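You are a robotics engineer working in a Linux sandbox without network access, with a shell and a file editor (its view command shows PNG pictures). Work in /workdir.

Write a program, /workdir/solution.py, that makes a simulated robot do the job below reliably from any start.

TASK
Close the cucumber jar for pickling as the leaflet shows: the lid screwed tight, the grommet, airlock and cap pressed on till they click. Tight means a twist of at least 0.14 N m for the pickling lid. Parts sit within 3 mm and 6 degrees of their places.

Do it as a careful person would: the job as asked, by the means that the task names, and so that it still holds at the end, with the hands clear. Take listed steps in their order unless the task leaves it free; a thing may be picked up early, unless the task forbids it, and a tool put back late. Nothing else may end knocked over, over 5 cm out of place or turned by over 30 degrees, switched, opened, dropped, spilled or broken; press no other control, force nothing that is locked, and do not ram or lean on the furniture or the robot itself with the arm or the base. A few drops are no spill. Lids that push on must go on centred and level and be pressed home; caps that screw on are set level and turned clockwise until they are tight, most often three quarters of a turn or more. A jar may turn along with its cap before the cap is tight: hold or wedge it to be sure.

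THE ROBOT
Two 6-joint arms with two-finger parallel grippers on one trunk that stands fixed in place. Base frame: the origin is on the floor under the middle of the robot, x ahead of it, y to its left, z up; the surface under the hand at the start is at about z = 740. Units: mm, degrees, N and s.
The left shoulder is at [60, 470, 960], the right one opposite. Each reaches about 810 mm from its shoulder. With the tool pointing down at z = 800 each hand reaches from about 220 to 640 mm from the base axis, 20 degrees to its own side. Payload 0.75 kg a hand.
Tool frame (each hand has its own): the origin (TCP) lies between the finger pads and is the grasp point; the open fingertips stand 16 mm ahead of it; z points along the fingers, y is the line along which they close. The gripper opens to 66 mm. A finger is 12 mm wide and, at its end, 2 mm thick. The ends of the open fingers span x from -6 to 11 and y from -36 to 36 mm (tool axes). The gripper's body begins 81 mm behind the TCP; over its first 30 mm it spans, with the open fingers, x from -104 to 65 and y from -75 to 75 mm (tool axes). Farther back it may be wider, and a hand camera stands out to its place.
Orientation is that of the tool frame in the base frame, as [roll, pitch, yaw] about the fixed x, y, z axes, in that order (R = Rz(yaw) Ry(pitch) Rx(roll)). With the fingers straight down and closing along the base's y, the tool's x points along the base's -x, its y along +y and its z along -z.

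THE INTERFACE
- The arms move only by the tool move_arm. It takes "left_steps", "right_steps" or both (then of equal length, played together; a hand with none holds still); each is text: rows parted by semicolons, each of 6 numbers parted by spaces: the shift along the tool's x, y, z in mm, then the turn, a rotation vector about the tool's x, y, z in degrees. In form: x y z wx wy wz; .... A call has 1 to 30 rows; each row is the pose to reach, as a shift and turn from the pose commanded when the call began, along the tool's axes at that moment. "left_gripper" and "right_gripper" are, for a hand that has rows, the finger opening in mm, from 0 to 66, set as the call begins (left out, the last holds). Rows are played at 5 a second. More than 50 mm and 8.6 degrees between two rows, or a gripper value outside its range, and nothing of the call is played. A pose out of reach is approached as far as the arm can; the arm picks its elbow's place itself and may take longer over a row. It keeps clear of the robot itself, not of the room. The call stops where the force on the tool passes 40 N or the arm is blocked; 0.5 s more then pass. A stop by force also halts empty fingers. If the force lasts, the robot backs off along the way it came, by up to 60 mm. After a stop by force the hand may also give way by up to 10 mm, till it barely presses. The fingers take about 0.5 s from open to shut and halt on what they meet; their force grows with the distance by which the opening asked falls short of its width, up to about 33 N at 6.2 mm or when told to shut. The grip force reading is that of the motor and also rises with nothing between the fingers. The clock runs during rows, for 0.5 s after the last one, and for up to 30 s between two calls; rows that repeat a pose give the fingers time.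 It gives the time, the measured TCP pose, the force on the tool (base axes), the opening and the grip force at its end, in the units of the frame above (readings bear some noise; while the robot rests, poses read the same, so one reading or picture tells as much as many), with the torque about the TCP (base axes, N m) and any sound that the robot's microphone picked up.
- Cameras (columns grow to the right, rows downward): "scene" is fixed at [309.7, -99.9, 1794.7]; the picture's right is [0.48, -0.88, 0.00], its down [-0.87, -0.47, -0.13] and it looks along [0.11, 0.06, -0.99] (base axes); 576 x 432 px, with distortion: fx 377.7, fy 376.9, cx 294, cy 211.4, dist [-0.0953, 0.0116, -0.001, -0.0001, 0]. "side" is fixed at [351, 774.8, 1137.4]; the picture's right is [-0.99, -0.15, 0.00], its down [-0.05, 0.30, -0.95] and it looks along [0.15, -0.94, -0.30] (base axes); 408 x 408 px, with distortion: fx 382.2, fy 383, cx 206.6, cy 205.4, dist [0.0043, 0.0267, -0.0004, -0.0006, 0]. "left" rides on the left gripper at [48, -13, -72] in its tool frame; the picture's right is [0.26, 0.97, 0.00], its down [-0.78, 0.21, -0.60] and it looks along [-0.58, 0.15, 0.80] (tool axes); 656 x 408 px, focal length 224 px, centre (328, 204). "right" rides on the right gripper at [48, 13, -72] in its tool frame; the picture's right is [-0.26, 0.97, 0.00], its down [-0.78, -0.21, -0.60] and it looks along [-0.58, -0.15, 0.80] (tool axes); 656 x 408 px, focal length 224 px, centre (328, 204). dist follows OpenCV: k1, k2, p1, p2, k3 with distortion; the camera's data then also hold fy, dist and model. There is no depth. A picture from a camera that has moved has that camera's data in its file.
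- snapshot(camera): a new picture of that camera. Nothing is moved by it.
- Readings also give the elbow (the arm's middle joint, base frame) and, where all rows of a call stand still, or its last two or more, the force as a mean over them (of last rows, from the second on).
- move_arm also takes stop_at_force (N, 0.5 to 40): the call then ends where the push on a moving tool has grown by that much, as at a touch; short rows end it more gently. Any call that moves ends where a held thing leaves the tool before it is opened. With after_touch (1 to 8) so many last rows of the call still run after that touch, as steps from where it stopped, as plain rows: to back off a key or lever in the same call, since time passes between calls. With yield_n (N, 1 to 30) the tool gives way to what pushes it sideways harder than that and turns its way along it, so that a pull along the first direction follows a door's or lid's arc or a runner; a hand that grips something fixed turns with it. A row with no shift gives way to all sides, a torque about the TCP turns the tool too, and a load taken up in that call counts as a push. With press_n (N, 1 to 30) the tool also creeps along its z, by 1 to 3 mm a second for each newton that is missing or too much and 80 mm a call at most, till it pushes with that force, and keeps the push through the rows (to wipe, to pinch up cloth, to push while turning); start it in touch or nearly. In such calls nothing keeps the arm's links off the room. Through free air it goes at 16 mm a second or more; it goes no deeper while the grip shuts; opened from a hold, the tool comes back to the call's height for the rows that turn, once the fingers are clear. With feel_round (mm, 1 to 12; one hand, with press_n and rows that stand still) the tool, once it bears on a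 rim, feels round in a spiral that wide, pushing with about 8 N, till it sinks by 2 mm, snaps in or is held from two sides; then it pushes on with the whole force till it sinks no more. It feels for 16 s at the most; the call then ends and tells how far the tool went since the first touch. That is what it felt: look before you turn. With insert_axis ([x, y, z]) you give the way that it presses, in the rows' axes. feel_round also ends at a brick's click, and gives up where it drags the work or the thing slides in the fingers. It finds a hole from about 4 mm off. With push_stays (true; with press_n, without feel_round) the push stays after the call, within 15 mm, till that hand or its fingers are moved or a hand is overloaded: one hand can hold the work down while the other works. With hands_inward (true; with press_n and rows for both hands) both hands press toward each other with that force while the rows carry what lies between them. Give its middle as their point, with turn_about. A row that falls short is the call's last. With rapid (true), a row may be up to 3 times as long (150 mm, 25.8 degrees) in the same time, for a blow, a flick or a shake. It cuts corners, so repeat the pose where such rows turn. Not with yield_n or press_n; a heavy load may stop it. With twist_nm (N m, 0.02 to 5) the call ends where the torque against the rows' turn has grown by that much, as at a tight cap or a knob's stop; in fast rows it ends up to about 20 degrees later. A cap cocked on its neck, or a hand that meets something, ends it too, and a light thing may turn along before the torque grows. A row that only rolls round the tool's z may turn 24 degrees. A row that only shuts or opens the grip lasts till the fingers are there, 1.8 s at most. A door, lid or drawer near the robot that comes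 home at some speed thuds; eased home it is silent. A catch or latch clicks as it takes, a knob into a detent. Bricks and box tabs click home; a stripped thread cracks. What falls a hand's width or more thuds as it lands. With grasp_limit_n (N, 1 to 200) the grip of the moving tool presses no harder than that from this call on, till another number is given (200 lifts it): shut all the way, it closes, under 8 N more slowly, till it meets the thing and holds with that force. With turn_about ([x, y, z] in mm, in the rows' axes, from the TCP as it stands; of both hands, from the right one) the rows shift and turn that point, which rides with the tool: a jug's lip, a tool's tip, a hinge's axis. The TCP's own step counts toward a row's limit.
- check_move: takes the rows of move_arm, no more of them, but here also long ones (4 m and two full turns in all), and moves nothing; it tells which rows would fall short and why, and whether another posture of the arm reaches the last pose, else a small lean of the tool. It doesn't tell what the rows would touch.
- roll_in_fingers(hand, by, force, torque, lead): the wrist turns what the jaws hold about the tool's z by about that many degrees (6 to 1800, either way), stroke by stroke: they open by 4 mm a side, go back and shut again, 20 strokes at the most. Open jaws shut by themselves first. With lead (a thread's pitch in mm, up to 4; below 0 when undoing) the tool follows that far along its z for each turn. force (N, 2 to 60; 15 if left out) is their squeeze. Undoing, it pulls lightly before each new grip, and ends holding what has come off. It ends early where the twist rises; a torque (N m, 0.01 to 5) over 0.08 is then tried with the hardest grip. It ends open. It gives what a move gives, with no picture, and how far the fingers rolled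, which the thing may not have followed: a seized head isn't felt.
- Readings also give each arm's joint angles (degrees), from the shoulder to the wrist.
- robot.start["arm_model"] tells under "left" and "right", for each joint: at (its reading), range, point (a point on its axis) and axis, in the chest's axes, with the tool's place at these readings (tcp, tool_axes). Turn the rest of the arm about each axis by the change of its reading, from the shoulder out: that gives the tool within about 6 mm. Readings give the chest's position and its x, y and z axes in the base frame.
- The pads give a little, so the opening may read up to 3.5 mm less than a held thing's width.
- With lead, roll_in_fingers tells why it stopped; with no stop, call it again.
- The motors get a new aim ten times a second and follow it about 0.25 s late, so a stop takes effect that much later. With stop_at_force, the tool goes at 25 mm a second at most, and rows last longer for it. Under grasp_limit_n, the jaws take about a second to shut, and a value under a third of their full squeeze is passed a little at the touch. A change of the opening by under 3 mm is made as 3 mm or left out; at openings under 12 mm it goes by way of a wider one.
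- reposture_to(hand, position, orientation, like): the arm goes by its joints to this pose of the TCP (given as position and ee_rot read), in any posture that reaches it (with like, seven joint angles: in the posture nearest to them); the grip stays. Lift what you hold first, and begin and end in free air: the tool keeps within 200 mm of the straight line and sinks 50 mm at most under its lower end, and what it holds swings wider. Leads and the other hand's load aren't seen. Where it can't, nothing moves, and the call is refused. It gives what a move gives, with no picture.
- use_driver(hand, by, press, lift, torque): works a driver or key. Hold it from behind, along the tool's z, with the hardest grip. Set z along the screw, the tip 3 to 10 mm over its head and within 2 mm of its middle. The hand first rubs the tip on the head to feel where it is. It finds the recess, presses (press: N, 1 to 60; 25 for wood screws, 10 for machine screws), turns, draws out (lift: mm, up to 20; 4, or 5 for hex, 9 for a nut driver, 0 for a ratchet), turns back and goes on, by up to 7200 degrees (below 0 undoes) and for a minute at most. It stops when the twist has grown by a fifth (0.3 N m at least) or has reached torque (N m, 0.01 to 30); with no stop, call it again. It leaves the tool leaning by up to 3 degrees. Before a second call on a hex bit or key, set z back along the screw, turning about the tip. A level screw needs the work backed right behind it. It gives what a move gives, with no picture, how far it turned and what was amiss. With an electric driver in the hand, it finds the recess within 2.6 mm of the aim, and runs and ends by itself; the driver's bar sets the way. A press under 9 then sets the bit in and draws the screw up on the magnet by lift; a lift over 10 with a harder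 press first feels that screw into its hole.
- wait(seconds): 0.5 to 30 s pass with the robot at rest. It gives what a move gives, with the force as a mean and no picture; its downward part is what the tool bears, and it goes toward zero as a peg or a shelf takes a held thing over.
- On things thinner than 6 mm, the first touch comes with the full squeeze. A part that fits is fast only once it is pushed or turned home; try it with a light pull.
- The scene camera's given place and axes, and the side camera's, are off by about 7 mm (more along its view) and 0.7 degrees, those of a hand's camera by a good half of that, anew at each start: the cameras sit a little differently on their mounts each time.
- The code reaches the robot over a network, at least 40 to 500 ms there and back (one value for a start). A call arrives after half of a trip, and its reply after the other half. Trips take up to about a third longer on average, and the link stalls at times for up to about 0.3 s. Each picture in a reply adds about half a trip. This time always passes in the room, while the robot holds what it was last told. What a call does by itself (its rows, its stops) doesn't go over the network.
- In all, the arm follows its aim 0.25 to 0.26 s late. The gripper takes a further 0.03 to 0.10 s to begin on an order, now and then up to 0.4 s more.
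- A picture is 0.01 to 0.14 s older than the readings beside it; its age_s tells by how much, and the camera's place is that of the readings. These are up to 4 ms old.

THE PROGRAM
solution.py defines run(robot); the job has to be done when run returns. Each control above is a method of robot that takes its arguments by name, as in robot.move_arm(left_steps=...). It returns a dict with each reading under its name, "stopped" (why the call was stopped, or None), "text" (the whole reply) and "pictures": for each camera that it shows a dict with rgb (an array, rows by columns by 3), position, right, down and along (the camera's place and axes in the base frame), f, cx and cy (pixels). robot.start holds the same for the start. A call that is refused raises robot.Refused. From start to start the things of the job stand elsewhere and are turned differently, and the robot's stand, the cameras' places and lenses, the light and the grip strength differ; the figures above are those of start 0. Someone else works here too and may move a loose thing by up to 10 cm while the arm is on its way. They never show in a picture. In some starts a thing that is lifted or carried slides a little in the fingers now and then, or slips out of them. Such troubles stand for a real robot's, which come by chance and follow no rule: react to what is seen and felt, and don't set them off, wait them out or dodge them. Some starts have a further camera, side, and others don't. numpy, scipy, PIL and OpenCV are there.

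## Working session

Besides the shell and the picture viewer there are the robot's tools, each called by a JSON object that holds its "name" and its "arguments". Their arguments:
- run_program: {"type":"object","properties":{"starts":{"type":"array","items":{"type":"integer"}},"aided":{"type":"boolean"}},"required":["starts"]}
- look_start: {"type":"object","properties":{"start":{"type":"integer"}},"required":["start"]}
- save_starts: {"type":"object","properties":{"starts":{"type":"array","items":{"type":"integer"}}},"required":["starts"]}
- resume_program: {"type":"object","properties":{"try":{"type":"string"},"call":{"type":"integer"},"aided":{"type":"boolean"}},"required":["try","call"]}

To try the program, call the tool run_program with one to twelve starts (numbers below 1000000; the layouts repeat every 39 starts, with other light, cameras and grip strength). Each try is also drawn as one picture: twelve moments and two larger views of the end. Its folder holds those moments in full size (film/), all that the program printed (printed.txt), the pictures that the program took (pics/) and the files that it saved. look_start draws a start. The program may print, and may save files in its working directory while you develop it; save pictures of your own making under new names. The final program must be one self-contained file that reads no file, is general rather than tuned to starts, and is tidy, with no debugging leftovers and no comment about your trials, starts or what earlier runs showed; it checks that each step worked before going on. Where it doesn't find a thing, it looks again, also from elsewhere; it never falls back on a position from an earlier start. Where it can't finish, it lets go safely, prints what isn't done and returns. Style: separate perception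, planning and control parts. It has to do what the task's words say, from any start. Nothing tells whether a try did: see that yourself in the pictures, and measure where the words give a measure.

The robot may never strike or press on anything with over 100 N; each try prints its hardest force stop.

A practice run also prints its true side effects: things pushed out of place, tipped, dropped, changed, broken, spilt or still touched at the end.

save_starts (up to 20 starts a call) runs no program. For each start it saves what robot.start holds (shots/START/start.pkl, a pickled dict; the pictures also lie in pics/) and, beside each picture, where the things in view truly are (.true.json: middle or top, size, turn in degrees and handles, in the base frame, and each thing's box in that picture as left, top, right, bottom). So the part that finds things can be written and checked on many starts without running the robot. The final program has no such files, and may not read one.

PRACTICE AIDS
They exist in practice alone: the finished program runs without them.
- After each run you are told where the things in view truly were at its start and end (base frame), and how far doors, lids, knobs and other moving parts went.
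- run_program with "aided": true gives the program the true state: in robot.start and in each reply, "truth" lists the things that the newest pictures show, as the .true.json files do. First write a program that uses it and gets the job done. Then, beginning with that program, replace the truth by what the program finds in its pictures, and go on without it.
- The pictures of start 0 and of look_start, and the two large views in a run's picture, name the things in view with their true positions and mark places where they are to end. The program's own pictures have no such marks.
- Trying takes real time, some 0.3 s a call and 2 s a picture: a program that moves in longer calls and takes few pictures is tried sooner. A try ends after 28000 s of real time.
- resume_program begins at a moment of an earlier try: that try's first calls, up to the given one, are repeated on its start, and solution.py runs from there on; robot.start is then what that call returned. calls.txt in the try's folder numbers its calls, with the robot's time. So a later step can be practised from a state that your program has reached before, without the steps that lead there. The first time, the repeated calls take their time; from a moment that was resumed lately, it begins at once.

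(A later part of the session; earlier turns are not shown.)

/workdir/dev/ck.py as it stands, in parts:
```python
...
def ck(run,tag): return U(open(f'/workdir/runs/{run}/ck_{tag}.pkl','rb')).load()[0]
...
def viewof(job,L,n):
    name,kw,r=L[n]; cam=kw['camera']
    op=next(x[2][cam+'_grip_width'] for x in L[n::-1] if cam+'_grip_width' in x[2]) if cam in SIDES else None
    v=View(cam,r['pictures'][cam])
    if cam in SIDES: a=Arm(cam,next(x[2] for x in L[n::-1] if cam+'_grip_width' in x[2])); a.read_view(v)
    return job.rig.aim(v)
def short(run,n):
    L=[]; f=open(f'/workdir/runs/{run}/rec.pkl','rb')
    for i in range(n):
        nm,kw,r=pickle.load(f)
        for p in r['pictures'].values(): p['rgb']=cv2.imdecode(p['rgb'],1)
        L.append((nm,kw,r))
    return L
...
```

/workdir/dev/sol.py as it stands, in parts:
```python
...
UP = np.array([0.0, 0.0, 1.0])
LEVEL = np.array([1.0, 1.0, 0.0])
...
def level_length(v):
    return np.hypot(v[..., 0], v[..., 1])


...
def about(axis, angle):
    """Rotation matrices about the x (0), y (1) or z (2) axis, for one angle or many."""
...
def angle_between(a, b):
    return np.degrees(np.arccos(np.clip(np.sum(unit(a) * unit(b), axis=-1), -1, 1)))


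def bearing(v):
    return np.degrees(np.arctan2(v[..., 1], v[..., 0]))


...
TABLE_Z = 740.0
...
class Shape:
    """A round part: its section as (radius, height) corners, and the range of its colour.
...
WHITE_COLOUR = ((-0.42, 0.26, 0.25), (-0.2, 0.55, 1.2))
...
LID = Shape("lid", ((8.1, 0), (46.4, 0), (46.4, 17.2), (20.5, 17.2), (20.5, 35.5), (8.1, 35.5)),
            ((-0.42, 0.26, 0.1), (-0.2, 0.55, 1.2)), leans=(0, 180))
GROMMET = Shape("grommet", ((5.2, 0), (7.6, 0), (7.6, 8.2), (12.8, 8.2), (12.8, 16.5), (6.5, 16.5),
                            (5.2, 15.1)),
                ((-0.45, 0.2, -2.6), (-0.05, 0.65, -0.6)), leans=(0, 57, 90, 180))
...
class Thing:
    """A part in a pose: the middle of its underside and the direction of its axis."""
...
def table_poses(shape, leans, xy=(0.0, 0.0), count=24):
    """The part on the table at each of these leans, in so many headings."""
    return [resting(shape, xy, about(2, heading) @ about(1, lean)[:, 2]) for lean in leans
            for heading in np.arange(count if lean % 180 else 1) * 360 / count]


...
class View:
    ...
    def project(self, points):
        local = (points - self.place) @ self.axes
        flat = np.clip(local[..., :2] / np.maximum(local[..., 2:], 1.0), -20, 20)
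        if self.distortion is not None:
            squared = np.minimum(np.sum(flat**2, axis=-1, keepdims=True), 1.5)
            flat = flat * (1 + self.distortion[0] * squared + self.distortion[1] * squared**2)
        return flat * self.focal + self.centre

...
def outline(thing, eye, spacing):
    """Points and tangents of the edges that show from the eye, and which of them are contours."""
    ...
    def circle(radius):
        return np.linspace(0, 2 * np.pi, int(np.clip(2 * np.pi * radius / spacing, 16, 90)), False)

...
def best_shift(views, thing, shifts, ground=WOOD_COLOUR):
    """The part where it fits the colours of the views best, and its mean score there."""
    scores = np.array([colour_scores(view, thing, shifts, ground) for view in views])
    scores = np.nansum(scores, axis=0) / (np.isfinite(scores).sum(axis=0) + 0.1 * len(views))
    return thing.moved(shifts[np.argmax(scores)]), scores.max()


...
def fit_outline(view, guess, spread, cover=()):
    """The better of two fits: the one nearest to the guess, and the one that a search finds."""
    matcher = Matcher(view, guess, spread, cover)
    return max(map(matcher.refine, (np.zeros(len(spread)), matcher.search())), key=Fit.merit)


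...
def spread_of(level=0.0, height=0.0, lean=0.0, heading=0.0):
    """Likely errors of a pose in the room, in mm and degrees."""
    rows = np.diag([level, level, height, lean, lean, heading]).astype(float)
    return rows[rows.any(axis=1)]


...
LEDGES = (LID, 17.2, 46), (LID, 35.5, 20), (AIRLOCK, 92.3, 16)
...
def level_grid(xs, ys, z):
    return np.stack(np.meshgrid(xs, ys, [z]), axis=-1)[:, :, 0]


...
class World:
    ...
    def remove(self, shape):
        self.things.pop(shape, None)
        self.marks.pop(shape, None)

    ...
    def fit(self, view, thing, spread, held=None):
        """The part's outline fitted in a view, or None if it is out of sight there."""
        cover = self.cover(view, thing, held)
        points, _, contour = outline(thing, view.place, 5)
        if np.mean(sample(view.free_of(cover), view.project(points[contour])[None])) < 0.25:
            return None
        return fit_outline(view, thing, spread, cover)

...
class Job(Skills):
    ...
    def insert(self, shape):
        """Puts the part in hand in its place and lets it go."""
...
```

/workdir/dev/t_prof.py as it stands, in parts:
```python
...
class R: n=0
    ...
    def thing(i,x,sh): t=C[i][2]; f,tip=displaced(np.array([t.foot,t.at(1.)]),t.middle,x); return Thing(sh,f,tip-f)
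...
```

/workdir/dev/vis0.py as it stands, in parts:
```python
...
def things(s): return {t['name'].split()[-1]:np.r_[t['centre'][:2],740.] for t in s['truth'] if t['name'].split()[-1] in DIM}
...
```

{"name": "run_program", "arguments": {"starts": [200,202,203,205,207,209,212,214], "aided": true}}

```text
start 200: the program ran to its end; ended at 994 s after 480 calls; force stops 0; side effects: none; picture: runs/078_start200/film.png
truly, at the start (base frame, mm): cucumber jar middle [336.0, -29.0, 822.0], turned -116.0 degrees; pickle press middle [465.0, -35.0, 759.0], turned -149.0 degrees; pickling weight middle [266.0, 161.0, 757.0], turned 54.0 degrees; airlock float middle [235.0, -264.0, 761.0], turned 33.0 degrees; pickling lid middle [450.0, 125.0, 758.0], turned -176.0 degrees; grommet middle [296.0, -394.0, 748.0], turned -167.0 degrees; airlock middle [514.0, -332.0, 757.0], turned 47.0 degrees; airlock cap middle [393.0, -392.0, 746.0], turned -19.0 degrees; airlock block middle [400.0, -250.0, 754.0], turned -90.0 degrees; pickling leaflet middle [647.0, -27.0, 873.0], turned -85.0 degrees
truly, at the end (base frame, mm): cucumber jar middle [336.0, -29.0, 822.0], turned -122.0 degrees; pickle press middle [335.0, -30.0, 881.0], turned -147.0 degrees; pickling weight middle [335.0, -31.0, 883.0], turned 12.0 degrees; airlock float middle [186.0, -73.0, 761.0], turned 54.0 degrees; pickling lid middle [336.0, -29.0, 909.0], turned 45.0 degrees; grommet middle [336.0, -29.0, 928.0], turned 143.0 degrees; airlock middle [336.0, -29.0, 962.0], turned -158.0 degrees; airlock cap middle [393.0, -392.0, 746.0], turned -19.0 degrees; pinwheel middle [330.0, 806.0, 755.0], turned -100.0 degrees; pinwheel middle [250.0, 806.0, 755.0], turned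 11.0 degrees
press: in place
weight: the weight is not where it was
weight: the arm did not get there: stopped in row 4 (right hand): the held thing left the tool; the commanded pose is now the measured one
weight: in place
lid: tight, with a twist of 0.67 N m read at the wrist
lid: in place
grommet: the grommet has slipped out of the fingers
grommet: the arm did not get there: stopped in row 4 (left hand): the held thing left the tool; the commanded pose is now the measured one
grommet: the grommet has slipped out of the fingers
grommet: in place
airlock: the arm did not get there: stopped in row 4 (right hand): the held thing left the tool; the commanded pose is now the measured one
airlock: the airlock has slipped out of the fingers
airlock: in place
float: the arm did not get there: stopped in row 6 (right hand): the held thing left the tool; the commanded pose is now the measured one
float: no grasp brings the float to the jar
float: no grasp brings the float to the jar
float: no grasp brings the float to the jar
float: no grasp brings the float to the jar
float: no grasp brings the float to the jar
float: no grasp brings the float to the jar
float: no grasp brings the float to the jar
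Stopped: the float is not in place after 8 attempts. Not done: float, cap.

start 202: the program ran to its end; ended at 1947 s after 614 calls; force stops 0; side effects: none; picture: runs/078_start202/film.png
truly, at the start (base frame, mm): cucumber jar middle [496.0, -53.0, 822.0], turned -79.0 degrees; pickle press middle [263.0, 69.0, 759.0], turned -176.0 degrees; pickling weight middle [309.0, 284.0, 757.0], turned 45.0 degrees; airlock float middle [303.0, -240.0, 761.0], turned -44.0 degrees; pickling lid middle [475.0, 134.0, 758.0], turned 83.0 degrees; grommet middle [244.0, -230.0, 748.0], turned 100.0 degrees; airlock middle [363.0, -47.0, 757.0], turned -117.0 degrees; airlock cap middle [564.0, -324.0, 746.0], turned -13.0 degrees; airlock block middle [450.0, -200.0, 754.0], turned -90.0 degrees
truly, at the end (base frame, mm): cucumber jar middle [496.0, -52.0, 822.0], turned -81.0 degrees; pickle press middle [496.0, -52.0, 881.0], turned 159.0 degrees; pickling weight middle [495.0, -52.0, 883.0], turned -82.0 degrees; airlock float middle [303.0, -240.0, 761.0], turned -44.0 degrees; pickling lid middle [496.0, -52.0, 909.0], turned -104.0 degrees; grommet middle [524.0, -66.0, 921.0], turned 56.0 degrees; airlock middle [363.0, -47.0, 757.0], turned -117.0 degrees; airlock cap middle [564.0, -324.0, 746.0], turned -13.0 degrees
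press: in place
weight: a pose is out of reach
weight: in place
lid: tight, with a twist of 0.61 N m read at the wrist
lid: in place
grommet: the grommet has slipped out of the fingers
grommet: the grommet is nowhere to be seen
grommet: the grommet is not where it was
grommet: no grasp brings the grommet to the jar
grommet: the grommet is nowhere to be seen
grommet: the grommet is not where it was
grommet: the grommet is not where it was
grommet: no grasp brings the grommet to the jar
Stopped: the grommet is not in place after 8 attempts. Not done: grommet, airlock, float, cap.

start 203: the program ran to its end; ended at 817 s after 515 calls; force stops 0; side effects: none; picture: runs/078_start203/film.png
truly, at the start (base frame, mm): cucumber jar middle [360.0, -204.0, 822.0], turned 0.0 degrees; pickle press middle [304.0, -3.0, 759.0], turned 143.0 degrees; pickling weight middle [466.0, -28.0, 757.0], turned 79.0 degrees; airlock float middle [242.0, -221.0, 761.0], turned -93.0 degrees; pickling lid middle [444.0, 150.0, 758.0], turned -113.0 degrees; grommet middle [220.0, -278.0, 748.0], turned -26.0 degrees; airlock middle [248.0, -142.0, 757.0], turned -169.0 degrees; airlock cap middle [357.0, -438.0, 746.0], turned 133.0 degrees; airlock block middle [400.0, -350.0, 754.0], turned -90.0 degrees; pickling leaflet middle [679.0, -50.0, 873.0], turned -103.0 degrees
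truly, at the end (base frame, mm): cucumber jar middle [359.0, -205.0, 822.0], turned -9.0 degrees; pickle press middle [360.0, -204.0, 881.0], turned 114.0 degrees; pickling weight middle [359.0, -204.0, 883.0], turned 66.0 degrees; airlock float middle [360.0, -206.0, 972.0], turned -110.0 degrees; pickling lid middle [359.0, -205.0, 909.0], turned 95.0 degrees; grommet middle [358.0, -205.0, 928.0], turned 66.0 degrees; airlock middle [358.0, -205.0, 963.0], turned 90.0 degrees; airlock cap middle [358.0, -205.0, 1007.0], turned -71.0 degrees; pinwheel middle [330.0, 706.0, 755.0], turned -100.0 degrees; pinwheel middle [250.0, 706.0, 755.0], turned 11.0 degrees; pinwheel middle [410.0, 706.0, 755.0], turned 8.0 degrees; airlock block middle [400.0, -350.0, 754.0], turned -90.0 degrees; baking sheet middle [330.0, 745.0, 744.0], turned -90.0 degrees; pinwheel middle [330.0, 784.0, 755.0], turned 94.0 degrees; pinwheel middle [250.0, 784.0, 755.0], turned -45.0 degrees; pinwheel middle [410.0, 784.0, 755.0], turned -111.0 degrees
press: in place
weight: in place
lid: tight, with a twist of 0.69 N m read at the wrist
lid: in place
grommet: the arm did not get there: stopped in row 3 (right hand): the held thing left the tool; the commanded pose is now the measured one
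grommet: the grommet has slipped out of the fingers
grommet: the grommet does not show in its place
grommet: in place
airlock: the arm did not get there: stopped in row 4 (right hand): the held thing left the tool; the commanded pose is now the measured one
airlock: the airlock has slipped out of the fingers
airlock: in place
float: the float has slipped out of the fingers
float: the float is nowhere to be seen
float: in place
cap: the cap has slipped out of the fingers
cap: in place

start 205: the program ran to its end; ended at 1686 s after 586 calls; force stops 0; side effects: none; picture: runs/078_start205/film.png
truly, at the start (base frame, mm): cucumber jar middle [571.0, -78.0, 822.0], turned 169.0 degrees; pickle press middle [552.0, 41.0, 759.0], turned 105.0 degrees; pickling weight middle [349.0, 41.0, 757.0], turned 142.0 degrees; airlock float middle [385.0, -59.0, 761.0], turned 3.0 degrees; pickling lid middle [501.0, 310.0, 758.0], turned -103.0 degrees; grommet middle [473.0, -85.0, 748.0], turned -56.0 degrees; airlock middle [389.0, -144.0, 757.0], turned -56.0 degrees; airlock cap middle [620.0, -212.0, 746.0], turned 92.0 degrees; airlock block middle [500.0, -200.0, 754.0], turned -90.0 degrees
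truly, at the end (base frame, mm): cucumber jar middle [571.0, -78.0, 822.0], turned 170.0 degrees; pickle press middle [572.0, -78.0, 881.0], turned 84.0 degrees; pickling weight middle [571.0, -77.0, 883.0], turned 113.0 degrees; airlock float middle [385.0, -59.0, 761.0], turned 3.0 degrees; pickling lid middle [571.0, -78.0, 909.0], turned 117.0 degrees; grommet middle [579.0, -108.0, 921.0], turned -174.0 degrees; airlock middle [389.0, -144.0, 757.0], turned -56.0 degrees; airlock cap middle [620.0, -212.0, 746.0], turned 92.0 degrees
press: in place
weight: in place
lid: tight, with a twist of 0.53 N m read at the wrist
lid: in place
grommet: the grommet has slipped out of the fingers
grommet: the grommet has slipped out of the fingers
grommet: the grommet is nowhere to be seen
grommet: the grommet is nowhere to be seen
grommet: the grommet is nowhere to be seen
grommet: no grasp brings the grommet to the jar
grommet: no grasp brings the grommet to the jar
grommet: the grommet is nowhere to be seen
Stopped: the grommet is not in place after 8 attempts. Not done: grommet, airlock, float, cap.

start 207: the program ran to its end; ended at 1032 s after 637 calls; force stops 0; side effects: none; picture: runs/078_start207/film.png
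truly, at the start (base frame, mm): cucumber jar middle [386.0, -48.0, 822.0], turned 1.0 degrees; pickle press middle [421.0, 75.0, 759.0], turned 105.0 degrees; pickling weight middle [561.0, 170.0, 757.0], turned -126.0 degrees; airlock float middle [257.0, -129.0, 761.0], turned 89.0 degrees; pickling lid middle [481.0, -200.0, 758.0], turned 90.0 degrees; grommet middle [577.0, -172.0, 748.0], turned 77.0 degrees; airlock middle [335.0, -178.0, 757.0], turned 136.0 degrees; airlock cap middle [525.0, -395.0, 746.0], turned -101.0 degrees; airlock block middle [450.0, -300.0, 754.0], turned -90.0 degrees; pickling leaflet middle [736.0, -51.0, 873.0], turned -92.0 degrees
truly, at the end (base frame, mm): cucumber jar middle [386.0, -48.0, 822.0], turned -3.0 degrees; pickle press middle [386.0, -49.0, 881.0], turned 90.0 degrees; pickling weight middle [386.0, -49.0, 883.0], turned -156.0 degrees; airlock float middle [385.0, -51.0, 971.0], turned 75.0 degrees; pickling lid middle [386.0, -48.0, 909.0], turned -101.0 degrees; grommet middle [386.0, -48.0, 928.0], turned 97.0 degrees; airlock middle [386.0, -48.0, 962.0], turned -63.0 degrees; airlock cap middle [386.0, -48.0, 1007.0], turned 135.0 degrees; pinwheel middle [300.0, 756.0, 755.0], turned 11.0 degrees; pinwheel middle [380.0, 756.0, 755.0], turned -100.0 degrees; pinwheel middle [460.0, 756.0, 755.0], turned 8.0 degrees
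press: in place
weight: in place
lid: the lid is not between the fingers
lid: tight, with a twist of 0.71 N m read at the wrist
lid: in place
grommet: the grommet has slipped out of the fingers
grommet: the grommet has slipped out of the fingers
grommet: in place
airlock: the airlock has slipped out of the fingers
airlock: the airlock is not where it was
airlock: the airlock is not where it was
airlock: the airlock is not where it was
airlock: the airlock is not where it was
airlock: in place
float: a pose is out of reach
float: the float is nowhere to be seen
float: in place
cap: the cap has slipped out of the fingers
cap: in place

start 209: the program ran to its end; ended at 1143 s after 442 calls; force stops 1, the hardest at 44 N; side effects: none; picture: runs/078_start209/film.png
truly, at the start (base frame, mm): cucumber jar middle [338.0, 18.0, 822.0], turned -159.0 degrees; pickle press middle [256.0, 306.0, 759.0], turned 105.0 degrees; pickling weight middle [538.0, 88.0, 757.0], turned 120.0 degrees; airlock float middle [464.0, -89.0, 761.0], turned 36.0 degrees; pickling lid middle [386.0, 167.0, 758.0], turned -178.0 degrees; grommet middle [522.0, -199.0, 748.0], turned 174.0 degrees; airlock middle [372.0, -121.0, 757.0], turned -173.0 degrees; airlock cap middle [247.0, -285.0, 746.0], turned 47.0 degrees; airlock block middle [450.0, -200.0, 754.0], turned -90.0 degrees; pickling leaflet middle [704.0, -53.0, 873.0], turned -90.0 degrees
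truly, at the end (base frame, mm): cucumber jar middle [340.0, 30.0, 822.0], turned -167.0 degrees; pickle press middle [341.0, 28.0, 881.0], turned 78.0 degrees; pickling weight middle [341.0, 29.0, 883.0], turned 88.0 degrees; airlock float middle [464.0, -89.0, 761.0], turned 36.0 degrees; pickling lid middle [340.0, 30.0, 909.0], turned 55.0 degrees; grommet middle [340.0, 30.0, 928.0], turned -76.0 degrees; airlock middle [318.0, -29.0, 757.0], turned 74.0 degrees; airlock cap middle [247.0, -285.0, 746.0], turned 47.0 degrees
press: in place
weight: in place
lid: tight, with a twist of 0.70 N m read at the wrist
lid: in place
grommet: the arm did not get there: stopped in row 8 (right hand): the held thing left the tool; the commanded pose is now the measured one
grommet: the grommet has slipped out of the fingers
grommet: the grommet has slipped out of the fingers
grommet: in place
airlock: the airlock has slipped out of the fingers
airlock: the hand has met something: stopped in row 4 (right hand): the force on the tool passed its limit at 44 N (the readings are from after the stop); the commanded pose is now the measured one
airlock: no grasp brings the airlock to the jar
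airlock: no grasp brings the airlock to the jar
airlock: no grasp brings the airlock to the jar
airlock: no grasp brings the airlock to the jar
airlock: no grasp brings the airlock to the jar
airlock: no grasp brings the airlock to the jar
Stopped: the airlock is not in place after 8 attempts. Not done: airlock, float, cap.

start 212: the program ran to its end; ended at 776 s after 440 calls; force stops 0; side effects: none; picture: runs/078_start212/film.png
truly, at the start (base frame, mm): cucumber jar middle [360.0, -140.0, 822.0], turned 70.0 degrees; pickle press middle [322.0, -275.0, 759.0], turned -79.0 degrees; pickling weight middle [385.0, 85.0, 757.0], turned 113.0 degrees; airlock float middle [544.0, -178.0, 761.0], turned 108.0 degrees; pickling lid middle [505.0, -75.0, 758.0], turned 42.0 degrees; grommet middle [574.0, -412.0, 748.0], turned 140.0 degrees; airlock middle [476.0, -267.0, 757.0], turned -118.0 degrees; airlock cap middle [291.0, -386.0, 746.0], turned -120.0 degrees; airlock block middle [450.0, -350.0, 754.0], turned -90.0 degrees
truly, at the end (base frame, mm): cucumber jar middle [359.0, -142.0, 823.0], turned 62.0 degrees; pickle press middle [361.0, -141.0, 881.0], turned -72.0 degrees; pickling weight middle [361.0, -140.0, 883.0], turned 95.0 degrees; airlock float middle [357.0, -140.0, 971.0], turned 153.0 degrees; pickling lid middle [359.0, -142.0, 909.0], turned -50.0 degrees; grommet middle [359.0, -142.0, 928.0], turned -174.0 degrees; airlock middle [359.0, -142.0, 962.0], turned 102.0 degrees; airlock cap middle [359.0, -142.0, 1007.0], turned -86.0 degrees; pinwheel middle [300.0, 706.0, 755.0], turned 11.0 degrees; pinwheel middle [380.0, 706.0, 755.0], turned -100.0 degrees; pinwheel middle [460.0, 706.0,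 755.0], turned 8.0 degrees; airlock block middle [450.0, -350.0, 754.0], turned -90.0 degrees; baking sheet middle [380.0, 745.0, 744.0], turned -90.0 degrees; pinwheel middle [300.0, 784.0, 755.0], turned -45.0 degrees; pinwheel middle [380.0, 784.0, 755.0], turned 94.0 degrees
press: in place
weight: in place
lid: tight, with a twist of 0.56 N m read at the wrist
lid: in place
grommet: the grommet has slipped out of the fingers
grommet: in place
airlock: the airlock has slipped out of the fingers
airlock: in place
float: the float has slipped out of the fingers
float: in place
cap: the cap has slipped out of the fingers
cap: in place

start 214: the program ran to its end; ended at 937 s after 507 calls; force stops 0; side effects: none; picture: runs/078_start214/film.png
truly, at the start (base frame, mm): cucumber jar middle [487.0, -190.0, 822.0], turned -77.0 degrees; pickle press middle [293.0, 35.0, 759.0], turned -71.0 degrees; pickling weight middle [409.0, 195.0, 757.0], turned 152.0 degrees; airlock float middle [340.0, -486.0, 761.0], turned 114.0 degrees; pickling lid middle [429.0, 17.0, 758.0], turned -13.0 degrees; grommet middle [333.0, -195.0, 748.0], turned 48.0 degrees; airlock middle [285.0, -109.0, 757.0], turned -136.0 degrees; airlock cap middle [365.0, -402.0, 746.0], turned -126.0 degrees; airlock block middle [450.0, -350.0, 754.0], turned -90.0 degrees
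truly, at the end (base frame, mm): cucumber jar middle [488.0, -190.0, 822.0], turned -82.0 degrees; pickle press middle [487.0, -190.0, 881.0], turned -110.0 degrees; pickling weight middle [486.0, -190.0, 883.0], turned 91.0 degrees; airlock float middle [340.0, -486.0, 761.0], turned 114.0 degrees; pickling lid middle [488.0, -190.0, 909.0], turned -145.0 degrees; grommet middle [488.0, -190.0, 928.0], turned -115.0 degrees; airlock middle [467.0, -384.0, 784.0], turned 157.0 degrees; airlock cap middle [365.0, -402.0, 746.0], turned -126.0 degrees; pinwheel middle [300.0, 706.0, 755.0], turned 11.0 degrees; pinwheel middle [380.0, 706.0, 755.0], turned -100.0 degrees; pinwheel middle [460.0, 706.0, 755.0], turned 8.0 degrees; baking sheet middle [380.0, 745.0, 744.0], turned -90.0 degrees; pinwheel middle [300.0, 784.0, 755.0], turned -45.0 degrees; airlock block middle [450.0, -350.0, 754.0], turned -90.0 degrees; pinwheel middle [380.0, 784.0, 755.0], turned 94.0 degrees
press: in place
weight: in place
lid: tight, with a twist of 0.69 N m read at the wrist
lid: in place
grommet: the grommet is not where it was
grommet: the grommet has slipped out of the fingers
grommet: the grommet has slipped out of the fingers
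grommet: in place
airlock: the airlock has slipped out of the fingers
airlock: the fingers did not close on the airlock
airlock: the fingers did not close on the airlock
airlock: the fingers did not close on the airlock
airlock: the airlock is not where it was
airlock: the airlock is not where it was
airlock: the airlock is not between the fingers
airlock: the fingers did not close on the airlock
Stopped: the airlock is not in place after 8 attempts. Not done: airlock, float, cap.
```

```bash
cd /workdir
for r in 202 205; do grep -n "DROP\|TRUTH\|FIND_ON_JAR\|AGREED" runs/078_start$r/log.txt | head -9 | cut -c1-170; done; grep -B6 "pose is out of reach" runs/078_start202/log.txt | cut -c1-150;  grep -B6 "pose is out of reach" runs/078_start207/log.txt | cut -c1-150
```

```text
209:124 181.8 FIND_ON_JAR
213:128 185.7 AGREED (array([497.5, -51.8, 866.6]), '0.5 deg')
444:260 407.7 DROP grommet 23 off
448:264 413.5 TRUTH grommet [524.0, -66.0, 921.0] [904.0, 938.0] yaw 56.0 tilt 90 | jar [496.0, -52.0, 822.0] [740.0, 905.0] yaw -81.0 tilt 0 |
457:269 419.2 FIND_ON_JAR
461:273 423.2 AGREED None
462:273 423.2 AGREED None
467:277 436.7 AGREED None
471:281 449.1 AGREED None
488:288 438.8 DROP grommet 12 off
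492:292 444.1 TRUTH grommet [575.0, -87.0, 936.0] [927.0, 944.0] yaw -84.0 tilt 0 | jar [571.0, -78.0, 822.0] [740.0, 905.0] yaw 170.0 tilt 0 |
500:296 449.3 FIND_ON_JAR
504:300 453.8 AGREED (array([574.4, -89.6, 926.2]), '2.6 deg')
521:312 473.4 DROP grommet 20 off
525:316 478.9 TRUTH grommet [579.0, -108.0, 921.0] [904.0, 938.0] yaw -174.0 tilt 90 | jar [571.0, -78.0, 822.0] [740.0, 905.0] yaw 170.0 tilt 0 |
534:321 485.1 FIND_ON_JAR
538:325 489.6 AGREED None
539:325 489.6 AGREED None
117 174.2 CENTRE
118 175.3   mv l 2 p [492.9 -52.5 903.9] F [-1.8  1.8 -0.2] tz 0.0 g 28.6 33.4  
118 175.3     off [-0.7  1.4  0.1]
119 176.6   mv l 2 p [493.3 -54.  908.1] F [-1.9  3.6 -0.9] tz 0.0 g 28.6 33.1  
119 176.6     off [-0.1 -0.4  4.3]
120 177.8   mv l 2 p [493.5 -54.2 907.8] F [-0.8  1.  -0.4] tz 0.0 g 37.6 0.1  
120 177.8 TROUBLE a pose is out of reach
488 806.7     fit p488 float 0.99/0.72/1.00 d [-0.4  0.3  0.3] 0.6 deg foot [ 359.6  -20.2 1029.1] 
488 806.7     fit p488 lid 0.96/0.61/1.00 d [-0.2  0.1  0.5] 0.0 deg foot [387.3 -46.1 891.6] 
489 809.0   mv r 5 p [ 387.3  -48.  1081.4] F [-5.9 -5.9 -4.1] tz -0.06 g 22.0 9.4  
490 810.0   mv r 2 p [ 389.4  -50.4 1075.6] F [4.3 7.7 3.5] tz -0.07 g 22.0 9.1  
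490 810.0 DROP float 4 off
491 811.6   mv r 4 p [ 389.7  -50.8 1075.7] F [4.  5.7 2. ] tz -0.07 g 30.0 0.0  
491 811.6 TROUBLE a pose is out of reach
```

```bash
cd /workdir && python3 - <<'EOF'
import cv2,numpy as np
ims=[cv2.imread('/workdir/runs/078_start%d/p%03d.png'%rn) for rn in ((202,271),(202,273),(205,323),(205,325))]
cv2.imwrite('/tmp/m.png',np.vstack([np.hstack(ims[:2]),np.hstack(ims[2:])]))
EOF
awk '$1>=105 && $1<=135' runs/078_start202/log.txt | grep -v " off " | cut -c1-130
```

```text
105 158.8   mv l 2 p [493.7 -54.1 901.4] F [ 1.9 -2.6  6.9] tz -0.04 g 28.6 32.8  
106 160.1   mv l 3 p [493.5 -54.5 901.7] F [ 0.6 -0.3 -1.7] tz 0.07 g 28.6 32.9  
107 160.1     fit p107 weight 0.88/0.66/0.99 d [-0.1 -0.1  0.3] 0.1 deg foot [496.7 -51.2 866.1] 
107 160.1 LOWERED True
107 160.1 LEAVE
107 160.1 CENTRE
108 162.0   mv l 2 p [493.1 -53.5 901.7] F [ 0.8 -1.  -1.5] tz -0.06 g 28.6 33.1  
109 163.1   mv l 2 p [492.6 -53.  901.9] F [-0.7  0.9  0.3] tz -0.01 g 28.6 33.4  
110 164.4   mv l 2 p [493.  -53.3 905. ] F [ 0.4 -0.2  0.2] tz 0.02 g 37.4 0.0  
111 165.8   mv l 4 p [491.4 -53.9 968.4] F [-1.7  2.4 -2.1] tz 0.01 g 37.6 0.1  
112 167.4   mv l 4 p [463.7 -25.3 995.4] F [ 5.5 -7.1  1.1] tz 0.05 g 65.5 0.1  
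113 167.4     fit p113 weight 0.92/0.94/1.00 d [0.2 0.3 0.4] 0.0 deg foot [495.9 -49.3 865.9] 
113 167.4     fit p113 jar 0.66/0.60/0.66 d [ 0.6 -0.8  1.3] 0.0 deg foot [496.5 -50.4 739.1] 
113 167.4 STRAY 1.2 [-0.6  1.1]
114 169.9   mv l 4 p [490.3 -53.3 973.3] F [-5.4  6.3 -2.1] tz 0.02 g 37.6 0.1  
115 171.4   mv l 4 p [492.3 -53.7 903.7] F [ 5.9 -6.2 -0.1] tz 0.04 g 37.6 0.0  
116 172.5   mv l 2 p [493.1 -52.4 903.4] F [ 3.3 -3.7  1.6] tz -0.05 g 37.6 0.2  
117 174.2   mv l 4 p [493.1 -52.7 903.8] F [ 2.4 -2.9  1.2] tz -0.02 g 28.6 32.9  
117 174.2 HELD [ 0.4 -0.   1.6] [-0.5   0.   -0.87]
117 174.2 LEAVE
117 174.2 CENTRE
118 175.3   mv l 2 p [492.9 -52.5 903.9] F [-1.8  1.8 -0.2] tz 0.0 g 28.6 33.4  
119 176.6   mv l 2 p [493.3 -54.  908.1] F [-1.9  3.6 -0.9] tz 0.0 g 28.6 33.1  
120 177.8   mv l 2 p [493.5 -54.2 907.8] F [-0.8  1.  -0.4] tz 0.0 g 37.6 0.1  
120 177.8 TROUBLE a pose is out of reach
120 177.8 BACK_OFF
121 179.1   mv l 3 p [493.3 -53.9 908.1] F [-0.7  0.3 -1.1] tz -0.01 g 37.6 0.1  
122 180.4   mv l 3 p [492.2 -52.7 972.4] F [-3.8  5.5 -1.1] tz 0.01 g 37.6 0.0  
122 180.4 FIND_JAR
123 181.8   mv l 3 p [467.  -67.7 969.3] F [ 5.8 -8.5  1.5] tz -0.02 g 65.5 0.0  
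124 181.8     fit p124 weight 0.86/0.87/0.92 d [ 1.3 -1.   0.1] 0.0 deg foot [497.6 -51.7 866. ] 
124 181.8 FIND_ON_JAR
125 184.0   mv l 3 p [ 467.4  -48.6 1001.2] F [ 3.  -3.6 -0.3] tz 0.04 g 65.5 0.0  
127 185.7   mv l 2 p [ 467.4  -48.4 1001. ] F [-0.3  0.7 -1.8] tz 0.02 g 65.5 0.1  
128 185.7     fit p126 press 0.52/0.85/0.37 d [ 6.8 -5.9  2.9] 0.0 deg foot [504.6 -56.6 865. ] BAD
128 185.7 AGREED (array([497.5, -51.8, 866.6]), '0.5 deg')
129 189.8   mv l 3 p [460.2 -39.1 998.2] F [ 6.2 -6.9  1.6] tz -0.03 g 65.5 0.2  
130 189.8     fit p130 weight 0.95/0.94/0.91 d [-0.2 -0.1 -0.2] 0.0 deg foot [497.3 -51.9 866.4] 
130 189.8     fit p130 jar 0.70/0.58/0.71 d [-1.6  1.   0. ] 0.0 deg foot [496.2 -50.4 739.1] 
130 189.8 STRAY 1.9 [ 1.2 -1.5]
131 195.2   mv l 18 p [ 303.7  539.2 1113.4] F [3.3 1.  1.5] tz 0.1 g 65.5 0.0  
132 199.1   mv r 16 p [495.9 -60.2 966.5] F [-4.5 -4.7 -0.7] tz 0.01 g 65.5 0.2  
133 199.1     fit p133 weight 0.90/1.00/1.00 d [ 1.6 -0.5 -1.8] 0.0 deg foot [498.9 -52.4 864.5] 
134 201.3   mv r 3 p [498.2 -58.9 965.2] F [-0.2  0.7  0.6] tz -0.02 g 37.8 0.1  
135 202.8   mv r 4 p [497.2 -58.4 907.3] F [ 1.2 -0.1  1.6] tz 0.04 g 37.8 0.2  
```

View /tmp/m.png

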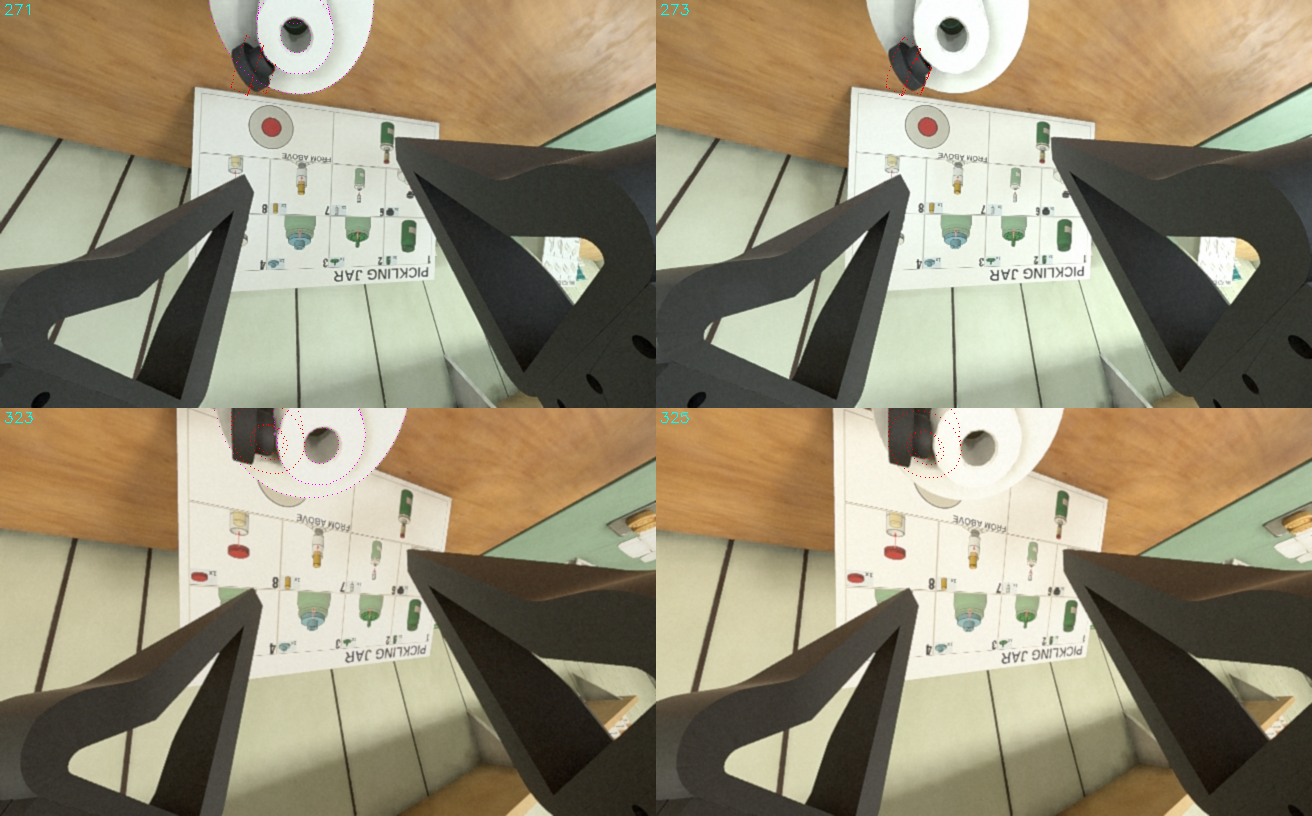

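```bash
cd /workdir && cat > dev/t_perch.py <<'EOF'
import sys,time; sys.path.insert(0,'/workdir/dev')
from ck import *
for run,ns,tag in (('078_start202',(271,273),'grommet'),('078_start205',(323,325),'grommet')):
    job=ck(run,tag); L=short(run,ns[-1]+1); w=job.world; w.remove(GROMMET)
    V=[viewof(job,L,n) for n in ns]
    span, found = np.arange(-45.0, 46, 3), []
    for ledge, height, radius in LEDGES:
        if ledge in w.stack:
            shifts = level_grid(span, span, height - TABLE_Z).reshape(-1, 3)
            shifts = shifts[level_length(shifts) < radius] + w.things[ledge].foot
            found += [best_shift(V, pose, shifts, WHITE_COLOUR) for pose in table_poses(GROMMET, {30, *GROMMET.leans}, count=8)]
    found.sort(key=lambda e:-e[1])
    for th,s in found[:12]:
        f=fit_outline(V[0],th,spread_of(2.5,3,10))
        print('%.2f'%s,(th.middle-w.things[LID].foot*LEVEL).round(),'%.0f %.0f'%(angle_between(th.axis,UP),bearing(th.axis)),'->','%.2f %.2f'%(f.support,f.colour),(f.thing.middle-w.things[LID].foot*LEVEL).round(),'%.0f %.0f'%(angle_between(f.thing.axis,UP),bearing(f.thing.axis)))
    print()
EOF
python3 dev/t_perch.py
```

```text
0.90 [ 30. -15. 917.] 57 -45 -> 0.66 1.00 [ 31. -14. 917.] 50 -54
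0.86 [ 30. -15. 919.] 90 -45 -> 0.43 0.95 [ 31. -14. 918.] 87 -45
0.85 [ 36. -15. 915.] 180 0 -> 0.42 1.00 [ 33. -14. 917.] 161 -123
0.84 [ 30. -15. 917.] 30 -45 -> 0.64 1.00 [ 31. -14. 915.] 47 -58
0.84 [ 33. -15. 917.] 57 135 -> 0.48 0.89 [ 31. -17. 916.] 43 119
0.83 [ 30. -18. 919.] 90 90 -> 0.29 1.00 [ 29. -18. 921.] 91 90
0.83 [ 30. -15. 917.] 30 -90 -> 0.61 1.00 [ 30. -14. 916.] 45 -60
0.83 [ 30. -15. 917.] 30 45 -> 0.45 0.86 [ 31. -18. 919.] 16 72
0.83 [ 33. -18. 919.] 90 135 -> 0.48 1.00 [ 34. -18. 917.] 76 136
0.83 [ 33. -12. 917.] 57 -90 -> 0.53 0.90 [ 34. -13. 915.] 53 -99
0.82 [ 33. -15. 919.] 90 180 -> 0.44 0.90 [ 35. -16. 917.] 80 180
0.81 [ 30. -18. 919.] 90 45 -> 0.40 0.92 [ 31. -18. 918.] 108 46

0.84 [  9. -27. 920.] 90 -90 -> 0.53 0.96 [  8. -30. 921.] 90 -90
0.79 [ 12. -27. 916.] 180 0 -> 0.41 0.88 [ 13. -31. 917.] 180 -88
0.75 [  9. -30. 920.] 90 -135 -> 0.40 0.99 [ 11. -29. 920.] 78 -135
0.74 [ 12. -30. 920.] 90 180 -> 0.34 1.00 [ 13. -30. 917.] 97 -179
0.74 [ 12. -30. 920.] 90 135 -> 0.40 0.88 [ 11. -31. 920.] 94 135
0.74 [ 15. -30. 918.] 57 135 -> 0.49 0.89 [ 12. -31. 915.] 67 127
0.72 [ 12. -27. 916.] 0 0 -> 0.35 0.78 [ 11. -31. 913.] 9 -158
0.71 [ 12. -30. 918.] 57 -135 -> 0.38 0.96 [ 14. -29. 914.] 61 -138
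0.70 [ 12. -30. 918.] 57 45 -> 0.27 0.77 [ 13. -30. 919.] 57 44
0.70 [  9. -30. 918.] 30 45 -> 0.39 1.00 [  9. -30. 917.] 31 42
0.69 [ 12. -30. 918.] 57 90 -> 0.47 0.92 [ 14. -31. 914.] 55 99
0.68 [ 12. -30. 918.] 30 90 -> 0.37 0.91 [ 11. -31. 912.] 32 85
```

```bash
cd /workdir && cat > dev/t_perch.py <<'EOF'
import sys,time; sys.path.insert(0,'/workdir/dev')
from ck import *
KNOB=Shape("knob",((0,17.2),(20.5,17.2),(20.5,35.5),(0,35.5)),WHITE_COLOUR)
out=[]
for run,ns,tag,mid,head in (('078_start202',(271,273),'grommet',(28,-14,921),-34),('078_start205',(323,325),'grommet',(8,-30,921),-84)):
    job=ck(run,tag); L=short(run,ns[-1]+1); w=job.world; w.remove(GROMMET)
    V=[viewof(job,L,n) for n in ns]; job.views={}; f=w.fit(V[0],w.things[LID],spread_of(2,.7)); lid=f.thing; print('lid',lid.foot)
    for lean in (90,57):
        ax=about(2,head)@about(1,lean)[:,2]; th=Thing(GROMMET,lid.foot*LEVEL+mid-ax*8.25,ax)
        for cover in ([],[Thing(KNOB,lid.foot)]):
            f=fit_outline(V[0],th,spread_of(2.5,3,10),cover)
            print(lean,len(cover),'%.2f %.2f %.2f'%(f.support,f.visible,f.colour),(f.thing.middle-lid.foot*LEVEL).round(),'%.0f %.0f'%(angle_between(f.thing.axis,UP),bearing(f.thing.axis)))
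        c=V[0].project(th.middle).astype(int); im=cv2.resize(np.pad(np.clip(255*(V[0].image/255)**.5,0,255).astype(np.uint8),((50,50),(50,50),(0,0)))[c[1]:c[1]+100,c[0]:c[0]+100,::-1],None,fx=3,fy=3,interpolation=cv2.INTER_CUBIC)
        pts,_,con=outline(f.thing,V[0].place,1)
        for (x,y),k in zip((V[0].project(pts)-c+50.5)*3,con): cv2.circle(im,(int(x),int(y)),1,(255,0,255) if k else (0,255,0),-1)
        out.append(im)
cv2.imwrite('/tmp/m.png',np.hstack(out))
EOF
python3 dev/t_perch.py; grep -h -A5 "DROP grommet" runs/078_*/log.txt | grep "DROP\|TRUTH" | sed 's/.*DROP grommet/D/; s/.*TRUTH grommet//' | paste - - | cut -c1-130
```

```text
lid [496.32 -50.03 890.19]
90 0 0.79 1.00 1.00 [ 29. -13. 919.] 90 -34
90 1 0.93 0.77 1.00 [ 29. -13. 919.] 90 -34
57 0 0.44 1.00 1.00 [ 28. -14. 923.] 54 -46
57 1 0.72 0.86 1.00 [ 30. -14. 917.] 50 -54
lid [570.49 -80.67 891.07]
90 0 0.82 0.72 0.90 [  7. -30. 923.] 90 -84
90 1 0.83 0.61 0.89 [  7. -30. 923.] 90 -84
57 0 0.43 0.68 0.86 [  7. -29. 920.] 49 -88
57 1 0.47 0.50 0.88 [  7. -29. 920.] 56 -89
D 19 off	 [312.0, -8.0, 921.0] [904.0, 938.0] yaw -135.0 tilt 90 | jar [336.0, -29.0, 822.0] [740.0, 905.0] yaw -122.0 tilt 0 |
D 12 off	 [331.0, -18.0, 936.0] [927.0, 944.0] yaw 127.0 tilt 0 | jar [336.0, -29.0, 822.0] [740.0, 905.0] yaw -122.0 tilt 0 |
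D 23 off	 [524.0, -66.0, 921.0] [904.0, 938.0] yaw 56.0 tilt 90 | jar [496.0, -52.0, 822.0] [740.0, 905.0] yaw -81.0 tilt 0 |
D 4 off	 [359.0, -204.0, 932.0] [918.0, 947.0] yaw 64.0 tilt 21 | jar [359.0, -205.0, 822.0] [740.0, 905.0] yaw -9.0 tilt 0 |
D 12 off	 [575.0, -87.0, 936.0] [927.0, 944.0] yaw -84.0 tilt 0 | jar [571.0, -78.0, 822.0] [740.0, 905.0] yaw 170.0 tilt 0 |
D 20 off	 [579.0, -108.0, 921.0] [904.0, 938.0] yaw -174.0 tilt 90 | jar [571.0, -78.0, 822.0] [740.0, 905.0] yaw 170.0 tilt 0 |
D 12 off	 [394.0, -56.0, 936.0] [927.0, 944.0] yaw 98.0 tilt 0 | jar [386.0, -48.0, 823.0] [740.0, 905.0] yaw -3.0 tilt 0 |
D 11 off	 [388.0, -38.0, 936.0] [927.0, 944.0] yaw 109.0 tilt 0 | jar [386.0, -48.0, 823.0] [740.0, 905.0] yaw -3.0 tilt 0 |
D 18 off	 [343.0, 19.0, 935.0] [917.0, 953.0] yaw -80.0 tilt 64 | jar [341.0, 18.0, 823.0] [740.0, 905.0] yaw -167.0 tilt 0 |
D 28 off	 [489.0, 49.0, 750.0] [731.0, 769.0] yaw 168.0 tilt 56 | jar [341.0, 18.0, 823.0] [740.0, 905.0] yaw -167.0 tilt 0 |
D 3 off	 [359.0, -142.0, 929.0] [921.0, 938.0] yaw -174.0 tilt 0 | jar [359.0, -142.0, 823.0] [740.0, 905.0] yaw 62.0 tilt 0 |
D 28 off	 [556.0, -240.0, 748.0] [740.0, 757.0] yaw 0.0 tilt 180 | jar [488.0, -190.0, 822.0] [740.0, 905.0] yaw -82.0 tilt 0 |
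D 15 off	 [327.0, -293.0, 750.0] [731.0, 769.0] yaw 109.0 tilt 56 | jar [488.0, -190.0, 822.0] [740.0, 905.0] yaw -82.0 tilt 0 |
```

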